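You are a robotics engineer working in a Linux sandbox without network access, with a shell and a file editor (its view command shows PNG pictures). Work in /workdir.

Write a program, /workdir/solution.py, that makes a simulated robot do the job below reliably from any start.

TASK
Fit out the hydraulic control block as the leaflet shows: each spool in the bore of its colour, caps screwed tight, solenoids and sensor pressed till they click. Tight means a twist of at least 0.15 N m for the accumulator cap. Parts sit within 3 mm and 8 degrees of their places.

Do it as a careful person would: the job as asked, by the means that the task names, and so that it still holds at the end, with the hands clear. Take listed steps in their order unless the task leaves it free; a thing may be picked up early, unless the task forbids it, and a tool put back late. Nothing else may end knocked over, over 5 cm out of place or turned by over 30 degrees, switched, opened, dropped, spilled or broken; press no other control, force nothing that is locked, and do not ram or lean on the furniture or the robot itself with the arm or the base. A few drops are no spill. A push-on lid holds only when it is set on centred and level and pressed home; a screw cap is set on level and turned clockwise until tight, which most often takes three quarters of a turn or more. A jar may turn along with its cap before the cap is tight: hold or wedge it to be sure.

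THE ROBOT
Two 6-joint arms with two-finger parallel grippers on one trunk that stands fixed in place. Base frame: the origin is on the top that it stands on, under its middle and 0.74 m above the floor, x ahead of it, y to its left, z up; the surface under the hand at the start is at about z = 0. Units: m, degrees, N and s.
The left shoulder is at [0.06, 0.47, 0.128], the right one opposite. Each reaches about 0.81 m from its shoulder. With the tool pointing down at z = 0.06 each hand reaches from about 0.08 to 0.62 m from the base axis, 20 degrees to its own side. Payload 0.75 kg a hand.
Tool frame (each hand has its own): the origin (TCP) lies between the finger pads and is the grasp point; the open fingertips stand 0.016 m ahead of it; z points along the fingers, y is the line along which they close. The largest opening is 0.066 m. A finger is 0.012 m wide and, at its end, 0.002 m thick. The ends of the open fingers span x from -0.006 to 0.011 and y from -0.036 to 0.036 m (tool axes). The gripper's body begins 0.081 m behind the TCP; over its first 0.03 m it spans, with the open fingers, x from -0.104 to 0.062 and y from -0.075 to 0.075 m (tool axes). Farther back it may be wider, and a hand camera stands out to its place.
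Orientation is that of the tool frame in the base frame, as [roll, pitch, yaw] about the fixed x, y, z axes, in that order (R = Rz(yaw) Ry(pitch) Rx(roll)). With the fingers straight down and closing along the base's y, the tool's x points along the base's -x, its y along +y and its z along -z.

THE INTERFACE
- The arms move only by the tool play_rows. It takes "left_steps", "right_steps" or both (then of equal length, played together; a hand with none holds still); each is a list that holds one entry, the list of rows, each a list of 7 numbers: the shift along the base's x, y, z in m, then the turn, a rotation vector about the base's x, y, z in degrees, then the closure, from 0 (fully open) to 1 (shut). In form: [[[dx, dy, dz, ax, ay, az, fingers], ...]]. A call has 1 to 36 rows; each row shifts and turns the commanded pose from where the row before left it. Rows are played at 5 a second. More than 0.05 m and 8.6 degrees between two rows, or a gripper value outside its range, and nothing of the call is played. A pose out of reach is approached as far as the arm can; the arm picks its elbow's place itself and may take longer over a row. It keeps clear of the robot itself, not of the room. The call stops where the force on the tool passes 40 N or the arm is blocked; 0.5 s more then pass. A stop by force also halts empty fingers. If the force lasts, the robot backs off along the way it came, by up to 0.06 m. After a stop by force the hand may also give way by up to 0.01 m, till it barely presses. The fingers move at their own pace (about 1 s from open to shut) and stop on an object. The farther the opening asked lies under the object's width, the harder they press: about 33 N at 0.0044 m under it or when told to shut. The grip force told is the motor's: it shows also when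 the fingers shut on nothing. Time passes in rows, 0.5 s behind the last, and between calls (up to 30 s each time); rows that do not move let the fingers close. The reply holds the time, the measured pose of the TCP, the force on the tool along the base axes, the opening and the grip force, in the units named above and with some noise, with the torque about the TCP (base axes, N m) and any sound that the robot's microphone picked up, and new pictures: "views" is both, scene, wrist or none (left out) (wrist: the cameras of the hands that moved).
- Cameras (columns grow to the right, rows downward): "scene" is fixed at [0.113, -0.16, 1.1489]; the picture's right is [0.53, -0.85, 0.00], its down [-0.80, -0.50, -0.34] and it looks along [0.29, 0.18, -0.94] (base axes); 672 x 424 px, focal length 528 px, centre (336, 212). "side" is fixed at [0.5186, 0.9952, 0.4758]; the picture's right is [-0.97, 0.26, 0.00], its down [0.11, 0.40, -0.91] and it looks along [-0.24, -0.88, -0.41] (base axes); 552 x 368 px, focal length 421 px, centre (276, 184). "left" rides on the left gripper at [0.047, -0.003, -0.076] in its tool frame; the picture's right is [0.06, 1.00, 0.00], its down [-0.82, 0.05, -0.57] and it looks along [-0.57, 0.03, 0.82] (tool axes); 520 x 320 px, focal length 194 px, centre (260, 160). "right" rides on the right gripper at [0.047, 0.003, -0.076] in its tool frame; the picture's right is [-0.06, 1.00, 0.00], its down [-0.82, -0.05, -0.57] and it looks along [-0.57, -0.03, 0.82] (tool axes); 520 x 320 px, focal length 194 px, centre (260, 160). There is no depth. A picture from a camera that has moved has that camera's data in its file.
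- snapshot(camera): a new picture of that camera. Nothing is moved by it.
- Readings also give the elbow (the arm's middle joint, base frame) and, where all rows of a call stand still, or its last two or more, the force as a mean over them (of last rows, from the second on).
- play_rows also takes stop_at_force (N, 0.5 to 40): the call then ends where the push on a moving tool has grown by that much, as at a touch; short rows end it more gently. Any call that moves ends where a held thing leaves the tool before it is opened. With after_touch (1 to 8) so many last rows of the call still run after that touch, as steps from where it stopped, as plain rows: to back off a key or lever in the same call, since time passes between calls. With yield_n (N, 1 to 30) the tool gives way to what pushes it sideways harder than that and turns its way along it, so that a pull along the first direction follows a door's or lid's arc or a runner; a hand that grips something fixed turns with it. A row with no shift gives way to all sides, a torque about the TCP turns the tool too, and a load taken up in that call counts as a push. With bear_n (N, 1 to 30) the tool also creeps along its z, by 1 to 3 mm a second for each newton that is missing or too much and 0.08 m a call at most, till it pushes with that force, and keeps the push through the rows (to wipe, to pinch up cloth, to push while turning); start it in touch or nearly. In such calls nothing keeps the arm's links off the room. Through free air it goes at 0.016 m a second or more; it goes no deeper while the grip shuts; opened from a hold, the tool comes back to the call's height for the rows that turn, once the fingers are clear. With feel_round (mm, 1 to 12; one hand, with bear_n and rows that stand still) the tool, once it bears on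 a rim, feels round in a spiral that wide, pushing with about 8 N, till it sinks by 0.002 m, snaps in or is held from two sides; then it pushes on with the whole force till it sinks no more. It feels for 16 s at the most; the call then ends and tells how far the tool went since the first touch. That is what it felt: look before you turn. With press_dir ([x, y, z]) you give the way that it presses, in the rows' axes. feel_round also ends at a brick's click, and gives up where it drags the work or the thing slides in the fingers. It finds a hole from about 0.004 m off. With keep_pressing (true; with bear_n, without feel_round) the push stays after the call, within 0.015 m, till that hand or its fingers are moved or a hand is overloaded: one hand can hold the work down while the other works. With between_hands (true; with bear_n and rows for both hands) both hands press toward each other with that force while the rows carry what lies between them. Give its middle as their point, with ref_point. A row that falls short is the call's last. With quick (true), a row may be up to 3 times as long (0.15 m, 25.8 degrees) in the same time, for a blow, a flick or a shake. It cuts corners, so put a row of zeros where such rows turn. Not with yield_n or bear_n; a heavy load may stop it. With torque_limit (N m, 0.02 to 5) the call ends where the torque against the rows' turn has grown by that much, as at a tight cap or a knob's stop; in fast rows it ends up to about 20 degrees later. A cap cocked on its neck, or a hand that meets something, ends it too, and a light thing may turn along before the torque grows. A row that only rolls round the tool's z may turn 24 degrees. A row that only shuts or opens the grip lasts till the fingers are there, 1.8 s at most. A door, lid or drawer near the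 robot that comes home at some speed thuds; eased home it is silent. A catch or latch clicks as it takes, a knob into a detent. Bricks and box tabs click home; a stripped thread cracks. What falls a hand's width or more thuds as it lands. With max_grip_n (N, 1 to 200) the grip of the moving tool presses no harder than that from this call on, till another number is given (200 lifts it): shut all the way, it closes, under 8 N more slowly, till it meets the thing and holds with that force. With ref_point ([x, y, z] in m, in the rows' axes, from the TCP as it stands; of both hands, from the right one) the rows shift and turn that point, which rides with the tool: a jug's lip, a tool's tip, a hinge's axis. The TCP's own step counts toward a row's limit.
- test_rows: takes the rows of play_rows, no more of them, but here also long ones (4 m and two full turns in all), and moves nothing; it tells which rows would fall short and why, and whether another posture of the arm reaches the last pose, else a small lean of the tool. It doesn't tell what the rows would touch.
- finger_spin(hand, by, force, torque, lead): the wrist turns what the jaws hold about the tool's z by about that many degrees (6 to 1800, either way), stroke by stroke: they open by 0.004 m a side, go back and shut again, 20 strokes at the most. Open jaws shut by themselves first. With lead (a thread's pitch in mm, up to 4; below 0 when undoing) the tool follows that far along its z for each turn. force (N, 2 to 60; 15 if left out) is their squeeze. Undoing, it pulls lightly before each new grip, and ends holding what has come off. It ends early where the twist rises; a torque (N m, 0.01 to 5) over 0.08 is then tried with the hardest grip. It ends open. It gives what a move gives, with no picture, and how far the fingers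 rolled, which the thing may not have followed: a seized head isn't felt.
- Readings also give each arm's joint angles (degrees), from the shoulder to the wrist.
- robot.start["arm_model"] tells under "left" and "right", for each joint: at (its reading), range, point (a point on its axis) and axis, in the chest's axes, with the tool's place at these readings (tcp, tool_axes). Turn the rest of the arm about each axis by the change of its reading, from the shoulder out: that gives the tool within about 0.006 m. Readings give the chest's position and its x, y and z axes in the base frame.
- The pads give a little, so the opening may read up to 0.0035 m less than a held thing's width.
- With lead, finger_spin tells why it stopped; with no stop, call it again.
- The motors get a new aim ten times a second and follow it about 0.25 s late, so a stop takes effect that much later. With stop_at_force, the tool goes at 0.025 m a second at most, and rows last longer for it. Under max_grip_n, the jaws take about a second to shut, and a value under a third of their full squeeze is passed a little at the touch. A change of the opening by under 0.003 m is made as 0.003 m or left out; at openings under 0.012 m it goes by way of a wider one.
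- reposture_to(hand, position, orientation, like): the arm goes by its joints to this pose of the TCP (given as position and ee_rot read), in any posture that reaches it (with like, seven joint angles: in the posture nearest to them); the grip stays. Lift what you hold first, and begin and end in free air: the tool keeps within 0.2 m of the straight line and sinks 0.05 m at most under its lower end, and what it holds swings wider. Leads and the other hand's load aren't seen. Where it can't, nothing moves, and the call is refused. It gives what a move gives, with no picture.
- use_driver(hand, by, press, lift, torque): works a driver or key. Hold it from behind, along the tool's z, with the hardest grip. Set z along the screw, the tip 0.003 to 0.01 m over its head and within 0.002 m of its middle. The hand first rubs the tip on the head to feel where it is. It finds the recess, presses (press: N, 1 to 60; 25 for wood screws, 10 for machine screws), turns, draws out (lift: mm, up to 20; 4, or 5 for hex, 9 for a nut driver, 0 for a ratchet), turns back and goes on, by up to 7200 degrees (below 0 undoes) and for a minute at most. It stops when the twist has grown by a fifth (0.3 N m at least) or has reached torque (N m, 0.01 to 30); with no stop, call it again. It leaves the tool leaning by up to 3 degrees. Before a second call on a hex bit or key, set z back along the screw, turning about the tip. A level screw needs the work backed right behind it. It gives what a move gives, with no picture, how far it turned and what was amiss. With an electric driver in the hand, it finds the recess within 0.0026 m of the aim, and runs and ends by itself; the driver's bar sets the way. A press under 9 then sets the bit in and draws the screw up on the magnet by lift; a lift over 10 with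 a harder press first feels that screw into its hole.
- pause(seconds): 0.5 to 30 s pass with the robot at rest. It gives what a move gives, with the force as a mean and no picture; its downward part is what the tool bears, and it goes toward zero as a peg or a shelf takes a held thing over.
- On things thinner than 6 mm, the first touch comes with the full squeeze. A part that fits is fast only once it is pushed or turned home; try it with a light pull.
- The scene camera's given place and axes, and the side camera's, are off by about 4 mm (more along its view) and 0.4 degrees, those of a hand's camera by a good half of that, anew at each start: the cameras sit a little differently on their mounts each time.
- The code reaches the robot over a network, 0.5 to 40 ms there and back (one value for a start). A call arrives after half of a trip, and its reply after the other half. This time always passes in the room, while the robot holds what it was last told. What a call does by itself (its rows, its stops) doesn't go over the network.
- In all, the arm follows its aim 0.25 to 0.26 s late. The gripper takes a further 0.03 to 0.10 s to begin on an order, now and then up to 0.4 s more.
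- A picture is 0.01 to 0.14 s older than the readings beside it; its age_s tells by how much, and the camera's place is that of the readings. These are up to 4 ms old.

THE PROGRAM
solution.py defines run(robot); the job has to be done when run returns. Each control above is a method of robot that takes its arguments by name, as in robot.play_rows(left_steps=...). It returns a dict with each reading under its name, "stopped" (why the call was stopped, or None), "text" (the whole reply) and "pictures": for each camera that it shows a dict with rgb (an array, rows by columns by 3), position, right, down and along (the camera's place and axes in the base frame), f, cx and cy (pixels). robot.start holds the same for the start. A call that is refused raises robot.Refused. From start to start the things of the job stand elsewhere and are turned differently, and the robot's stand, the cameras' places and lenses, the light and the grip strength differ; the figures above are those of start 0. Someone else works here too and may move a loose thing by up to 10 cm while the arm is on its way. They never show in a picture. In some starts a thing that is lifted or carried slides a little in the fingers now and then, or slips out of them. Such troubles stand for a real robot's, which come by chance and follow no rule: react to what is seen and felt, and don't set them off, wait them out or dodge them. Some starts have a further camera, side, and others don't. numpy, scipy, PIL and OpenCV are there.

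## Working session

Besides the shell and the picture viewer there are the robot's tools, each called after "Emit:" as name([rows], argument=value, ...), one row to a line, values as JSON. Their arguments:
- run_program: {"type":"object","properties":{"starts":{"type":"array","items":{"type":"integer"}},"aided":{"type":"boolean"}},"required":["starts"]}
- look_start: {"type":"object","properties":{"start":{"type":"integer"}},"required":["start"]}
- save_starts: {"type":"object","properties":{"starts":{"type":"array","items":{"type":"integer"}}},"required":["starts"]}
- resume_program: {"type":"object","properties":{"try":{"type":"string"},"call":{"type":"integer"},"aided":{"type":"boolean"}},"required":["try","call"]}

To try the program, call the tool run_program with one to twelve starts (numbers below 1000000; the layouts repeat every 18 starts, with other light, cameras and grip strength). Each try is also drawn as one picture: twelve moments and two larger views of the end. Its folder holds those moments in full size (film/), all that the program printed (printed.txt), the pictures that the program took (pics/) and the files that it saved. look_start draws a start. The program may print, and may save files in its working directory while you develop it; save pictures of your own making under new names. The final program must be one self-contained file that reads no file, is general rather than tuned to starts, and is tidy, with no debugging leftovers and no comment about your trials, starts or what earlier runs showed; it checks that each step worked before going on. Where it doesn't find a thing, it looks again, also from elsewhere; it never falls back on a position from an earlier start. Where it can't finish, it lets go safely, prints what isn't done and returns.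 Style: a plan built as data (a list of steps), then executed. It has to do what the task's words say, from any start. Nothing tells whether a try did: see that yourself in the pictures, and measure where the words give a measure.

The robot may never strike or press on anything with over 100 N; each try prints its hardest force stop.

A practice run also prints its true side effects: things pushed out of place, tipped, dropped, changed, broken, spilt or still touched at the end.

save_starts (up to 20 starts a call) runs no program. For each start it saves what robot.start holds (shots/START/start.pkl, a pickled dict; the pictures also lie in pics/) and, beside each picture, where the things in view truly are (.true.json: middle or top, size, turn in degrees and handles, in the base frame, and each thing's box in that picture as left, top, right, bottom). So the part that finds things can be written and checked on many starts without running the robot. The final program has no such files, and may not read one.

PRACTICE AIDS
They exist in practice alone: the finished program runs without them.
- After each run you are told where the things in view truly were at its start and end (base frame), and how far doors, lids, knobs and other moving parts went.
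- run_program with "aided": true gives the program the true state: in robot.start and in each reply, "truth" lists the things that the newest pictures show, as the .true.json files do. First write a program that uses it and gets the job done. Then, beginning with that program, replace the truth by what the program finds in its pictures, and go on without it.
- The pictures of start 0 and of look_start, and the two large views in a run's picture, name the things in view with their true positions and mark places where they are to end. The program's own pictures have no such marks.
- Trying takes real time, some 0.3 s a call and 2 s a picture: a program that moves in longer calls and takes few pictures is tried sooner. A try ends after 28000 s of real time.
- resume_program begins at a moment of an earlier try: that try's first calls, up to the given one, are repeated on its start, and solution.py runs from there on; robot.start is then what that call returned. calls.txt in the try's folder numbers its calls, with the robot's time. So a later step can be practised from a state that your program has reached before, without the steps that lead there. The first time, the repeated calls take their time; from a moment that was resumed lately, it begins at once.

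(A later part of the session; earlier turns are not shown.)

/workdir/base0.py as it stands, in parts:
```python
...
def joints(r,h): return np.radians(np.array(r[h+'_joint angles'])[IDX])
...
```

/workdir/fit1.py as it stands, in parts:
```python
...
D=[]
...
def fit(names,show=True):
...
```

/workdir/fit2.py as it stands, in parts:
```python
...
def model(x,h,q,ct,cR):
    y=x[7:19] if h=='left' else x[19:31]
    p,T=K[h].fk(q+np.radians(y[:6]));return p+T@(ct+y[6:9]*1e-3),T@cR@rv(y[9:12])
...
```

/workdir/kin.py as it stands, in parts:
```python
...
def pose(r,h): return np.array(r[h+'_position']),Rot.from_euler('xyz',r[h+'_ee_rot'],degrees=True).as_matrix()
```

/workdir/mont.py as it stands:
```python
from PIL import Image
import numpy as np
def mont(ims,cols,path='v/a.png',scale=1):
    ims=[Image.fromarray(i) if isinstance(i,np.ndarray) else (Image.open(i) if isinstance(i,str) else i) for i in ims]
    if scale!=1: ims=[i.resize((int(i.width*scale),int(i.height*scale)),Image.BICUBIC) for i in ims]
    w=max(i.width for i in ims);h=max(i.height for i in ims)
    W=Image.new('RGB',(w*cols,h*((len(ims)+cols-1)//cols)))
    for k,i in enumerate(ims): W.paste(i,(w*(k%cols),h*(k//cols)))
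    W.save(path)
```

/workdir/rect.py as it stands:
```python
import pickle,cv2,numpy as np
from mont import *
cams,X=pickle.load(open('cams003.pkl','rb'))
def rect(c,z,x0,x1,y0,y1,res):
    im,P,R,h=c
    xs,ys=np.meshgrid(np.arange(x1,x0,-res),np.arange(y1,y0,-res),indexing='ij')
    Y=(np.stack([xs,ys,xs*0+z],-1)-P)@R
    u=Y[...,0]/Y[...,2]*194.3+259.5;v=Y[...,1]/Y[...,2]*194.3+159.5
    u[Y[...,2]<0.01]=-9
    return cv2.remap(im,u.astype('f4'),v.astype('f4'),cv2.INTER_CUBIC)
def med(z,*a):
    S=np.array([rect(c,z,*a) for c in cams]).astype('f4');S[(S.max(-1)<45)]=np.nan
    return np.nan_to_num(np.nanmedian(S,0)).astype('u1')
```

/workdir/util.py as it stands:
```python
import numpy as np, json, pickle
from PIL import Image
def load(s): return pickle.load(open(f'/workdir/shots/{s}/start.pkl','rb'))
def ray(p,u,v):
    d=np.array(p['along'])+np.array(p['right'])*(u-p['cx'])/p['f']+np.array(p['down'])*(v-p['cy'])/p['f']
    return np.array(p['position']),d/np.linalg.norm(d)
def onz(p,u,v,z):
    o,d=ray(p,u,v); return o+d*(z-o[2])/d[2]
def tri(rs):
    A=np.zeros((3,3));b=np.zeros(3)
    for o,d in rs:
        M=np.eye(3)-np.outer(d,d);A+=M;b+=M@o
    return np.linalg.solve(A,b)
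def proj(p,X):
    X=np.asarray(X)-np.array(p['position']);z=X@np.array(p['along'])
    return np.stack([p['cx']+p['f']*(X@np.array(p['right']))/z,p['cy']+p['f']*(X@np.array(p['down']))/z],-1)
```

View /workdir/v/a.png

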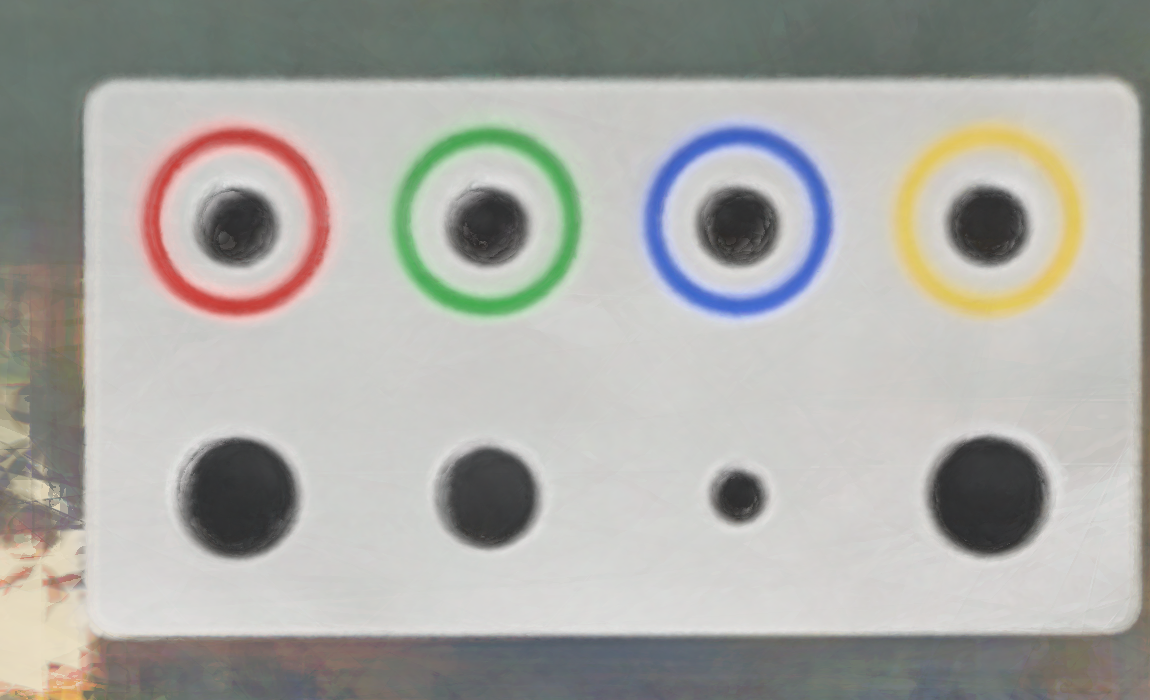

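```bash
cd /workdir; python3 -W ignore -c "
from rect import *
from scipy.optimize import minimize
from scipy.ndimage import map_coordinates as mc
np.set_printoptions(precision=4,suppress=True,linewidth=200)
res=0.0002
im=med(0.0761,0.31,0.45,-0.06,0.17,res).astype('f4');mn=im.min(2)
cs=[(221,236),(221,487),(221,738),(221,989),(496,238),(496,489),(496,739),(496,989)]
th=np.linspace(0,2*np.pi,90,endpoint=False);out=[]
for k,c in enumerate(cs):
    rr=np.arange(0,115 if k<4 else 90,1.)
    def prof(c): return mc(mn,[c[0]+rr[:,None]*np.cos(th),c[1]+rr[:,None]*np.sin(th)],order=1)
    s=minimize(lambda c:prof(c)[(60 if k<4 else 0):].var(1).sum(),c,method='Nelder-Mead').x;out.append([0.45-s[0]*res,0.17-s[1]*res])
    p=np.median(prof(s),1)
    if k in(0,2,4,5,6):
      i0={0:30,2:30,4:50,5:40,6:15}[k];print(k,[(round(r*res*1e3,1),int(v)) for r,v in zip(rr[i0:(104 if k<4 else i0+24):2],p[i0::2])])
out=np.array(out);u=out[0]-out[3];u/=np.linalg.norm(u);c=out.mean(0)
print(c,np.degrees(np.arctan2(-u[0],u[1])),np.c_[(out-c)@[u[1],-u[0]],(out-c)@u]*1e3)
g=im.mean(2)
for nm,p,o in(('far',g[60:100,500:700].mean(1),60),('near',g[615:655,500:700].mean(1),615),('left',g[300:400,70:110].mean(0),70),('right',g[300:400,1120:1150].mean(0),1120)):
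    i=np.abs(np.diff(p)).argmax()+o+.5;print(nm,(0.45-i*res-c[0]) if nm in('far','near') else 0.17-i*res-c[1])
from kin import *
L=pickle.load(open('runs/003_start0/log.pkl','rb'))
for h in('left','right'):
    M=[]
    for t,r in L:
        if t=='cal' and r['hand']==h:
            p,R=pose(r,h);c=r['pictures'][h];Rc=np.array([c['right'],c['down'],c['along']]).T
            M.append(np.r_[R.T@(c['position']-p)*1e3,Rot.from_matrix(R.T@Rc).as_euler('xyz',degrees=True)])
    print(np.mean(M,0),np.std(M,0))
print([ (r['left_position'],r['left_ee_rot']) for t,r in L[-12:-4]])
"

```

```text
0 [(np.float64(6.0), 99), (np.float64(6.4), 96), (np.float64(6.8), 101), (np.float64(7.2), 121), (np.float64(7.6), 132), (np.float64(8.0), 138), (np.float64(8.4), 141), (np.float64(8.8), 158), (np.float64(9.2), 181), (np.float64(9.6), 199), (np.float64(10.0), 205), (np.float64(10.4), 205), (np.float64(10.8), 203), (np.float64(11.2), 202), (np.float64(11.6), 201), (np.float64(12.0), 201), (np.float64(12.4), 200), (np.float64(12.8), 200), (np.float64(13.2), 200), (np.float64(13.6), 200), (np.float64(14.0), 196), (np.float64(14.4), 187), (np.float64(14.8), 168), (np.float64(15.2), 141), (np.float64(15.6), 111), (np.float64(16.0), 85), (np.float64(16.4), 67), (np.float64(16.8), 60), (np.float64(17.2), 60), (np.float64(17.6), 68), (np.float64(18.0), 85), (np.float64(18.4), 113), (np.float64(18.8), 143), (np.float64(19.2), 169), (np.float64(19.6), 186), (np.float64(20.0), 194), (np.float64(20.4), 198)]
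2 [(np.float64(6.0), 93), (np.float64(6.4), 101), (np.float64(6.8), 121), (np.float64(7.2), 121), (np.float64(7.6), 121), (np.float64(8.0), 128), (np.float64(8.4), 135), (np.float64(8.8), 155), (np.float64(9.2), 183), (np.float64(9.6), 199), (np.float64(10.0), 205), (np.float64(10.4), 207), (np.float64(10.8), 208), (np.float64(11.2), 207), (np.float64(11.6), 206), (np.float64(12.0), 206), (np.float64(12.4), 207), (np.float64(12.8), 207), (np.float64(13.2), 207), (np.float64(13.6), 206), (np.float64(14.0), 201), (np.float64(14.4), 189), (np.float64(14.8), 168), (np.float64(15.2), 138), (np.float64(15.6), 108), (np.float64(16.0), 84), (np.float64(16.4), 70), (np.float64(16.8), 65), (np.float64(17.2), 65), (np.float64(17.6), 72), (np.float64(18.0), 88), (np.float64(18.4), 113), (np.float64(18.8), 143), (np.float64(19.2), 172), (np.float64(19.6), 192), (np.float64(20.0), 202), (np.float64(20.4), 205)]
4 [(np.float64(10.0), 66), (np.float64(10.4), 74), (np.float64(10.8), 92), (np.float64(11.2), 110), (np.float64(11.6), 136), (np.float64(12.0), 163), (np.float64(12.4), 186), (np.float64(12.8), 197), (np.float64(13.2), 202), (np.float64(13.6), 205), (np.float64(14.0), 206), (np.float64(14.4), 205)]
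5 [(np.float64(8.0), 71), (np.float64(8.4), 76), (np.float64(8.8), 88), (np.float64(9.2), 107), (np.float64(9.6), 126), (np.float64(10.0), 151), (np.float64(10.4), 173), (np.float64(10.8), 189), (np.float64(11.2), 200), (np.float64(11.6), 203), (np.float64(12.0), 205), (np.float64(12.4), 207)]
6 [(np.float64(3.0), 56), (np.float64(3.4), 68), (np.float64(3.8), 81), (np.float64(4.2), 101), (np.float64(4.6), 115), (np.float64(5.0), 136), (np.float64(5.4), 162), (np.float64(5.8), 180), (np.float64(6.2), 192), (np.float64(6.6), 200), (np.float64(7.0), 206), (np.float64(7.4), 208)]
[0.3776 0.0471] 0.08520908763354708 [[ 27.5309  75.4639]
 [ 27.5149  25.3851]
 [ 27.5204 -24.7288]
 [ 27.5309 -74.7936]
 [-27.5437  74.1488]
 [-27.5213  24.6094]
 [-27.5436 -25.2401]
 [-27.4885 -74.8447]]
far 0.05566639961961739
near -0.05473360038038266
left 0.10617176802527649
right -0.10542823197472352
[ 46.4736  -3.3704 -75.2981 -35.1966  -0.0271  86.5773] [0.2602 0.2769 0.2338 0.0311 0.0523 0.0269]
[ 48.3415   2.2584 -75.337  -35.117   -0.0945  93.3938] [0.2387 0.3799 0.3004 0.0516 0.0235 0.0309]
[([0.3323, 0.3011, 0.2498], [180.0, -0.1, -179.9]), ([0.3322, 0.3011, 0.25], [180.0, -0.1, -179.9]), ([0.3322, 0.3011, 0.25], [180.0, -0.1, -179.9]), ([0.3322, 0.3011, 0.2501], [180.0, -0.1, -179.9]), ([0.3321, 0.3013, 0.2501], [180.0, -0.1, -179.9]), ([0.3321, 0.3013, 0.2502], [180.0, -0.1, -179.9]), ([0.3321, 0.3013, 0.2502], [180.0, -0.1, -179.9]), ([0.3321, 0.3013, 0.2503], [180.0, -0.1, -179.9])]
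```

```bash
cd /workdir; cat > fit3.py <<'E'
src=open('fit1.py').read().split("fit(['off']);")[0]
exec(src)
D0=list(D)
M={h:(np.mean([d[2] for d in D if d[0]==h],0),Rot.from_matrix([d[3] for d in D if d[0]==h]).mean().as_matrix()) for h in K}
print('camera reading');fit(['off','ct','cr'],False)
D[:]=[(d[0],d[1],*M[d[0]],*d[4:]) for d in D0]
print('tool reading');fit(['off','ct','cr'],False)
Cg=[r for i,r in enumerate(C) if o['cnt'][i]>=150]
D[:]=[(d[0],joints(r,d[0]),*M[d[0]],*d[4:]) for d,r in zip(D0,Cg)]
print('joint reading');fit(['off','ct','cr'],False)
D[:]=[(d[0],d[1],(d[2]+M[d[0]][0])/2,Rot.from_matrix([d[3],M[d[0]][1]]).mean().as_matrix(),*d[4:]) for d in D0]
print('mean');fit(['off','ct','cr'],False)
print([r['pictures'][r['hand']]['age_s'] for r in C][::4])
E
python3 fit3.py
```

```text
camera reading
['off', 'ct', 'cr'] rms [0.24 0.24 0.35 0.03 0.05 0.04]
tool reading
['off', 'ct', 'cr'] rms [0.22 0.22 0.34 0.04 0.06 0.05]
joint reading
['off', 'ct', 'cr'] rms [0.28 0.27 0.41 0.05 0.06 0.05]
mean
['off', 'ct', 'cr'] rms [0.22 0.22 0.33 0.03 0.05 0.05]
[0.043, 0.04, 0.027, 0.017, 0.042, 0.029, 0.023, 0.045, 0.034, 0.02, 0.018, 0.041, 0.027, 0.027, 0.041]
```

```bash
mkdir -p /workdir/src; cd /workdir; cat > src/a_geom.py <<'E'
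"""Fits out the hydraulic control block in the order of its leaflet."""
import time
from dataclasses import dataclass, field

import cv2
import numpy as np
from scipy import ndimage
from scipy.optimize import least_squares, minimize
from scipy.spatial.transform import Rotation

MM = 1e-3
DEG = np.pi / 180
UP = np.array([0.0, 0.0, 1.0])
HANDS = ("left", "right")


# ---------------------------------------------------------------- geometry

def rot_y(angle):
    c, s = np.cos(angle), np.sin(angle)
    return np.array([[c, 0, s], [0, 1, 0], [-s, 0, c]])


def rot_z(angle):
    c, s = np.cos(angle), np.sin(angle)
    return np.array([[c, -s, 0], [s, c, 0], [0, 0, 1]])


def from_rotvec(vector):
    return cv2.Rodrigues(np.asarray(vector, float))[0]


def to_rotvec(matrix):
    return Rotation.from_matrix(matrix).as_rotvec()


def unit(vector):
    return np.asarray(vector, float) / np.linalg.norm(vector)


def wrap(angle):
    return (angle + np.pi) % (2 * np.pi) - np.pi


def heading(angle):
    return np.array([np.cos(angle), np.sin(angle), 0.0])


def tool_axes(azimuth, tilt=0.0):
    """Fingers down, the hand camera facing `azimuth`, the fingertips swung that way by `tilt`."""
    return rot_z(azimuth) @ rot_y(-tilt) @ np.diag([-1.0, 1.0, -1.0])


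class Kinematics:
    """A six-joint arm with a spherical wrist, measured from the robot's own arm model."""

    def __init__(self, model, chest):
        used = [0, 1, 3, 4, 5, 6]
        points, axes = np.array(model["point"])[used], np.array(model["axis"])[used]
        self.limits = np.radians(np.array(model["range"])[used])
        self.shoulder = points[1] + np.round(chest, 3)
        side = np.sign(axes[0, 2])
        self.signs = np.array([side, 1, 1, side, 1, side])
        self.upper = np.linalg.norm(points[2] - points[1])
        self.fore = np.linalg.norm(points[4] - points[2])
        self.tool = np.linalg.norm(np.array(model["tcp"]) - points[4])
        self.crank = np.arccos(0.3 / self.upper)

    def chain(self, q):
        """Elbow, wrist and TCP positions and the tool's axes."""
        q = q * self.signs
        waist = rot_z(q[0])
        elbow = self.shoulder + (waist @ rot_y(q[1] + self.crank))[:, 2] * self.upper
        forearm = waist @ rot_y(q[1] + q[2])
        wrist = elbow + forearm[:, 2] * self.fore
        axes = forearm @ rot_z(q[3]) @ rot_y(q[4]) @ rot_z(q[5])
        return elbow, wrist, wrist + axes[:, 2] * self.tool, axes

    def forward(self, q):
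        return self.chain(q)[2:]

    def inverse(self, position, axes):
        """The elbow-up joint angles for a pose, or None if it is too far."""
        w = position - self.tool * axes[:, 2] - self.shoulder
        radius, a, b = np.hypot(w[0], w[1]), self.upper, self.fore
        cosine = (w @ w - a * a - b * b) / (2 * a * b)
        if abs(cosine) > 1:
            return None
        bend = np.arccos(cosine)
        q0 = np.arctan2(w[1], w[0])
        q1 = np.arctan2(radius, w[2]) - np.arctan2(b * np.sin(bend), a + b * cosine) - self.crank
        q2 = bend + self.crank
        m = (rot_z(q0) @ rot_y(q1 + q2)).T @ axes
        wrist = np.arctan2(m[1, 2], m[0, 2]), np.arccos(np.clip(m[2, 2], -1, 1)), np.arctan2(m[2, 1], -m[2, 0])
        return np.array([q0, q1, q2, *wrist]) * self.signs


@dataclass
class View:
    """A picture with its camera's place; the columns of `axes` are right, down and along."""
    rgb: np.ndarray
    position: np.ndarray
    axes: np.ndarray
    f: float
    centre: np.ndarray
    hand: str = None
    joints: np.ndarray = None
    free: np.ndarray = None

    @classmethod
    def of(cls, picture):
        axes = Rotation.from_matrix(np.array([picture[k] for k in ("right", "down", "along")]).T).as_matrix()
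        return cls(np.asarray(picture["rgb"]), np.array(picture["position"], float), axes, picture["f"],
                   np.array([picture["cx"], picture["cy"]]) - 0.5)

    def project(self, points):
        local = (np.asarray(points) - self.position) @ self.axes
        depth = local[..., 2:]
        return np.where(depth > 0.01, self.f * local[..., :2] / np.maximum(depth, 0.01) + self.centre, -1e4)

    def rays(self, pixels):
        flat = (np.asarray(pixels, float) - self.centre) / self.f
        return np.concatenate([flat, np.ones_like(flat[..., :1])], -1) @ self.axes.T

    def on_plane(self, pixels, height):
        rays = self.rays(pixels)
        return self.position + rays * ((height - self.position[2]) / np.minimum(rays[..., 2:], -1e-6))

    def sees(self, pixels):
        """Which pixels lie in the picture and are not hidden by the fingers."""
        free = np.ones(self.rgb.shape[:2], np.uint8) if self.free is None else self.free.astype(np.uint8)
        return sample(free, pixels, cv2.INTER_NEAREST, cv2.BORDER_CONSTANT) > 0


def sample(image, pixels, how=cv2.INTER_LINEAR, border=cv2.BORDER_REPLICATE):
    """The image's values at an array of (column, row) positions."""
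    grid = np.asarray(pixels, np.float32)
    flat = grid.reshape(-1, grid.shape[-2], 2) if grid.ndim > 2 else grid.reshape(1, -1, 2)
    return cv2.remap(image, flat, None, how, borderMode=border).reshape(grid.shape[:-1] + image.shape[2:])

E
cat > src/b_block.py <<'E'

# ---------------------------------------------------------------- the block

BLOCK_TOP = 76 * MM
BLOCK_HALF = np.array([55, 105]) * MM
RING_RADIUS = 17 * MM
COLOURS = ("red", "green", "blue", "gold")
BORES = {name: np.array([x * MM, y * MM, BLOCK_TOP]) for name, x, y in (
    ("red", 27.5, 75), ("green", 27.5, 25), ("blue", 27.5, -25), ("gold", 27.5, -75),
    ("left accumulator", -27.5, 75), ("strainer", -27.5, 25), ("sensor", -27.5, -25),
    ("right accumulator", -27.5, -75))}


def on_block(block, local):
    """Base coordinates of points given in the frame of a block that stands at (x, y, yaw)."""
    return np.asarray(local) @ rot_z(block[2]).T + [block[0], block[1], 0]


def ring_tints(rgb):
    """How strongly each pixel shows the red, green, blue and gold of the rings."""
    r, g, b = np.moveaxis(rgb.astype(np.float32), -1, 0)
    tints = [r - np.maximum(g, b) - 0.7 * np.abs(g - b), g - np.maximum(r, b), b - np.maximum(r, g),
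             np.minimum(r, g) - b - 0.7 * np.abs(r - g)]
    return [np.clip((t - 12) / 25, 0, 1) for t in tints]


def ring_scores(view, xs, ys):
    """For each colour, how well a ring centred on each grid point fits the picture."""
    step = xs[1] - xs[0]
    grid = np.stack([*np.meshgrid(xs, ys, indexing="ij"), np.full((len(xs), len(ys)), BLOCK_TOP)], -1)
    pixels = view.project(grid)
    seen = view.sees(pixels)
    span = np.arange(-26 * MM, 26.1 * MM, step)
    radius = np.hypot(*np.meshgrid(span, span))
    band = (np.abs(radius - RING_RADIUS) < 2.6 * MM).astype(np.float32)
    rest = ((radius < 12 * MM) | ((radius > 22 * MM) & (radius < 26 * MM))).astype(np.float32)
    kernel = band / band.sum() - 1.5 * rest / rest.sum()
    return [cv2.filter2D(sample(t, pixels) * seen, -1, kernel) for t in ring_tints(view.rgb)]


def find_block(view):
    """The block's (x, y, yaw) from its row of coloured rings, or None if they don't show."""
    step = 2 * MM
    xs, ys = np.arange(0.1, 0.7, step), np.arange(-0.4, 0.4, step)
    scores = [np.clip(cv2.dilate(s, np.ones((3, 3))), 0, 0.4) for s in ring_scores(view, xs, ys)]
    best = (0, None)
    for yaw in np.arange(-180, 180, 2) * DEG:
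        shifts = [on_block((0, 0, yaw), BORES[c])[:2] / step for c in COLOURS]
        stack = np.array([cv2.warpAffine(s, np.float32([[1, 0, -dy], [0, 1, -dx]]), s.shape[::-1])
                          for s, (dx, dy) in zip(scores, shifts)])
        total = np.sqrt(stack).sum(0)
        i, j = np.unravel_index(total.argmax(), total.shape)
        if total[i, j] > best[0] and (stack[:, i, j] > 0.08).sum() >= 3:
            best = (total[i, j], np.array([xs[i], ys[j], yaw]))
    return best[1]


def ring_centres(view, block):
    """(block point, pixel) for the middle of each ring that shows near where it is expected."""
    step = 1.5 * MM
    xs, ys = (np.arange(-0.15, 0.15, step) + c for c in block[:2])
    found = []
    for colour, score in zip(COLOURS, ring_scores(view, xs, ys)):
        x, y, _ = on_block(block, BORES[colour])
        score = score * (np.hypot(*np.meshgrid(xs - x, ys - y, indexing="ij")) < 0.05)
        i, j = np.unravel_index(score.argmax(), score.shape)
        if score[i, j] > 0.22:
            found.append((BORES[colour], view.project([xs[i], ys[j], BLOCK_TOP])))
    return found


def block_edges(view, block, reach):
    """Points of the rings and of the top's outline with the pixels where they show.

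    Each is looked for across its line, up to `reach` from where it is expected.
    Returns block points, pixels, the lines' normals in the picture and weights."""
    angles = np.arange(0, 360, 9) * DEG
    radial = np.stack([np.cos(angles), np.sin(angles), 0 * angles], -1)
    points = [BORES[c] + RING_RADIUS * radial for c in COLOURS]
    normals = [radial] * 4
    for axis in (0, 1):
        along = np.arange(-BLOCK_HALF[1 - axis] + 0.01, BLOCK_HALF[1 - axis] - 0.009, 0.005)
        for sign in (-1, 1):
            side = np.full((len(along), 3), BLOCK_TOP)
            side[:, axis], side[:, 1 - axis] = sign * BLOCK_HALF[axis], along
            points.append(side)
            normals.append(np.tile(sign * np.eye(3)[axis], (len(along), 1)))
    points, normals = np.vstack(points), np.vstack(normals)
    step, half = 0.2 * MM, 16
    offsets = np.arange(-round(reach / step) - half, round(reach / step) + half + 1) * step
    pixels = view.project(on_block(block, points[:, None] + offsets[:, None] * normals[:, None]))
    seen = view.sees(pixels).all(1)
    rgb = sample(view.rgb.astype(np.float32), pixels)
    tints = ring_tints(rgb)
    span = np.arange(-half, half + 1) * step
    ridge = np.exp(-0.5 * (span / (1.5 * MM)) ** 2) * (1 - (span / (1.5 * MM)) ** 2)
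    ridge -= ridge.mean()
    edge = -span * np.exp(-0.5 * (span / (0.7 * MM)) ** 2)
    kept = []
    for i in np.flatnonzero(seen):
        ring = i // len(angles)
        kernel = -ridge if ring < 4 else edge
        response = np.correlate(rgb[i].min(1), kernel / np.abs(kernel).sum() * 2)
        k = response.argmax()
        if not 0 < k < len(response) - 1 or response[k] < 20:
            continue
        if ring < 4 and tints[ring][i, k + half] < 0.3:
            continue
        a, b, c = response[k - 1:k + 2]
        offset = offsets[k + half] + step * 0.5 * (a - c) / (a - 2 * b + c)
        spot = points[i] + offset * normals[i]
        here, beside = view.project(on_block(block, [spot, spot + MM * np.cross(UP, normals[i])]))
        tangent = unit(beside - here)
        kept.append([*points[i], *here, tangent[1], -tangent[0], 1.0 if ring < 4 else 0.4])
    kept = np.array(kept).reshape(-1, 8)
    return kept[:, :3], kept[:, 3:5], kept[:, 5:7], kept[:, 7]

E
cat > t_block.py <<'E'
exec(open('src/a_geom.py').read()+open('src/b_block.py').read())
from util import load
for s in range(18):
    d=load(s);t=time.time();o=[]
    for c in('scene','side','left','right'):
        b=find_block(View.of(d['pictures'][c]));o.append(None if b is None else (b*[1e3,1e3,57.3]).round().astype(int).tolist())
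    print(s,o,round(time.time()-t,1))
k=Kinematics(d['arm_model']['left'],d['chest position']);print(vars(k))
E
python3 t_block.py
```

```text
0 [[384, 54, -2], [380, 46, 0], [332, 114, -64], [374, 52, -2]] 2.1
1 [[382, -6, -2], [384, 2, -2], [366, 4, -2], [374, -14, -2]] 2.4
2 [[326, -48, 2], [334, -52, 0], [326, -46, -2], [318, -42, 4]] 2.1
3 [[374, 86, 0], [382, 96, 0], [372, 96, -2], [244, 158, 46]] 2.3
4 [[318, -52, -2], [332, -36, 0], [298, -74, -2], [328, -56, -2]] 2.2
5 [[276, 48, -2], None, [264, 54, -2], [274, 56, -2]] 2.3
6 [[380, 10, 0], [378, 0, 0], [384, 0, 4], [364, 22, -2]] 2.2
7 [[234, 142, -2], [228, 142, -2], [244, 154, 4], None] 2.3
8 [[376, -94, 0], [378, -100, 0], [380, -90, -2], [402, -118, 4]] 2.6
9 [[332, -66, -2], [324, -46, 0], [338, -44, 4], [318, -78, 8]] 2.3
10 [[278, 146, -2], [282, 150, 0], [276, 176, 0], None] 2.3
11 [None, [382, -2, 0], [426, 210, -42], [384, -18, -2]] 2.3
12 [[322, -48, -2], [326, -54, 0], [334, -38, 2], [340, -56, 2]] 2.2
13 [[380, 112, 0], [246, -86, 46], [374, 90, -2], [388, 100, -2]] 2.3
14 [[328, -50, -2], [334, -48, -2], [334, -48, -2], [332, -62, -2]] 2.8
15 [[328, -56, -2], [326, -44, 0], [324, -54, -2], [340, -72, -2]] 2.7
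16 [[376, -92, -2], [376, -96, 0], [382, -134, 0], [376, -88, 4]] 2.7
17 [[372, -6, 0], [374, 14, 0], [350, -26, -4], [370, 8, -2]] 2.2
{'limits': array([[-3.05432619,  3.05432619],
       [-1.81514242,  1.22173048],
       [ 0.03490659,  3.10668607],
       [-3.05432619,  3.05432619],
       [-1.83259571,  2.19911486],
       [-3.05432619,  3.05432619]]), 'shoulder': array([0.06 , 0.47 , 0.128]), 'signs': array([-1.,  1.,  1., -1.,  1., -1.]), 'upper': np.float64(0.30586564043710435), 'fore': np.float64(0.29994407812123913), 'tool': np.float64(0.19981363817317374), 'crank': np.float64(0.19615702597162726)}
```

```bash
cd /workdir; python3 - <<'E'
s=open('src/a_geom.py').read()
s=s.replace("""        self.crank = np.arccos(0.3 / self.upper)
""","""        self.crank = np.arccos((points[2] - points[1])[2] / self.upper)
        lean = np.sign((points[2] - points[1]) @ heading(np.radians(model["at"][0]) * side))
        self.crank = lean * self.crank - np.radians(model["at"][1])
""")
open('src/a_geom.py','w').write(s)
E
cat > exp_base.py <<'E'
import pickle
def readpose(r,h): return np.array(r[h+'_position']),Rotation.from_euler('xyz',r[h+'_ee_rot'],degrees=True).as_matrix()
class A:
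    def __init__(s,robot):
        s.robot=robot; s.r=robot.start; s.log=[('start',robot.start)]
        s.k={h:Kinematics(s.r['arm_model'][h],s.r['chest position']) for h in HANDS}
        s.cmd={h:readpose(s.r,h) for h in HANDS}; s.g={'left':0,'right':0}
    def rep(s,h,p,R):
        s.r=s.robot.reposture_to(hand=h,position=list(map(float,p)),orientation=Rotation.from_matrix(R).as_euler('xyz',degrees=True).tolist())
        s.cmd[h]=(np.array(p),R);s.log.append(('rep',dict(s.r,cmd=dict(s.cmd),hand=h)))
    def go(s,T,g=None,views=None,tag='',n=None,hold=0,**kw):
        if n is None: n=max(max(1,int(np.ceil(max(np.linalg.norm(p-s.cmd[h][0])/0.04,np.linalg.norm(to_rotvec(R@s.cmd[h][1].T))/DEG/8)))) for h,(p,R) in T.items())
        for h,(p,R) in T.items():
            if g is not None: s.g[h]=g
            w=to_rotvec(R@s.cmd[h][1].T)/DEG; d=p-s.cmd[h][0]
            kw[h+'_steps']=[[list(map(float,[*d/n,*w/n,s.g[h]]))]*n+[[0,0,0,0,0,0,s.g[h]]]*hold]
            s.cmd[h]=(np.array(p),R)
        if views: kw['views']=views
        s.r=s.robot.play_rows(**kw)
        s.log.append((tag,dict(s.r,cmd=dict(s.cmd),hand=h)))
        return s.r
    def save(s): pickle.dump(s.log,open('log.pkl','wb'))
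E
cat src/a_geom.py src/b_block.py exp_base.py > solution.py; cat >> solution.py <<'E'
def run(robot):
    a=A(robot); rng=np.random.default_rng(0)
    bs=[b for b in (find_block(View.of(p)) for p in robot.start['pictures'].values()) if b is not None and abs(b[2])<0.3]
    block=np.median(bs,0);print(block)
    park={'left':(np.array([0.36,0.42,0.2]),tool_axes(0)),'right':(np.array([0.36,-0.42,0.2]),tool_axes(0))}
    for h in HANDS: a.rep(h,*park[h]); print(a.r['text'])
    q={h:a.k[h].inverse(*park[h]) for h in HANDS}
    for d in [2]+[-0.1]*28+[0.1]*28+[-2,2,-2,2,-2]:
        for h in HANDS: q[h]=q[h]+d*DEG
        a.go({h:a.k[h].forward(q[h]) for h in HANDS},tag='j')
    for g in (0,0.25,0.5,0.75,1,0):
        a.go({h:(np.array([block[0]+0.02,0.2*sg+block[1],0.2]),tool_axes(-0.6*sg,0.5)) for h,sg in(('left',1),('right',-1))},g=g,tag='fing',hold=5,views='wrist')
    a.go(park)
    for h in HANDS:
        k=a.k[h];C=[];pic=robot.start['pictures'][h];v=View.of(pic);p0,R0=readpose(robot.start,h)
        ct,cR=R0.T@(v.position-p0),R0.T@v.axes
        az0=np.arctan2(block[1]-k.shoulder[1],block[0]-k.shoulder[0])
        while len(C)<150:
            az=az0+rng.uniform(-100,100)*DEG
            R=from_rotvec(np.cross(heading(az0+rng.uniform(-1.2,1.2)),UP)*rng.uniform(0,40)*DEG)@tool_axes(az)
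            ray=R@cR@unit([0,(75+50*abs(np.sin(az))-160)/194,1]);p=on_block(block,[0.01,0,BLOCK_TOP])-ray*rng.uniform(0.16,0.23)-R@ct
            qq=k.inverse(p,R)
            if qq is None or qq[2]<35*DEG or qq[4]<20*DEG or abs(qq[5])>150*DEG or p[2]<0.15 or (R@cR)[2,2]>-0.35: continue
            C.append((qq,p,R))
        S=[C[0]]
        while len(S)<12: S.append(max(C,key=lambda c:min(np.linalg.norm((c[0]-s[0])*[2,2,1.5,1,1,.4]) for s in S)))
        for qq,p,R in sorted(S,key=lambda c:c[0][5]): a.go({h:(p,R)},views='wrist',tag='cal',hold=1)
        a.go({h:park[h]})
    a.save()
E
```

```text
(no output)
```

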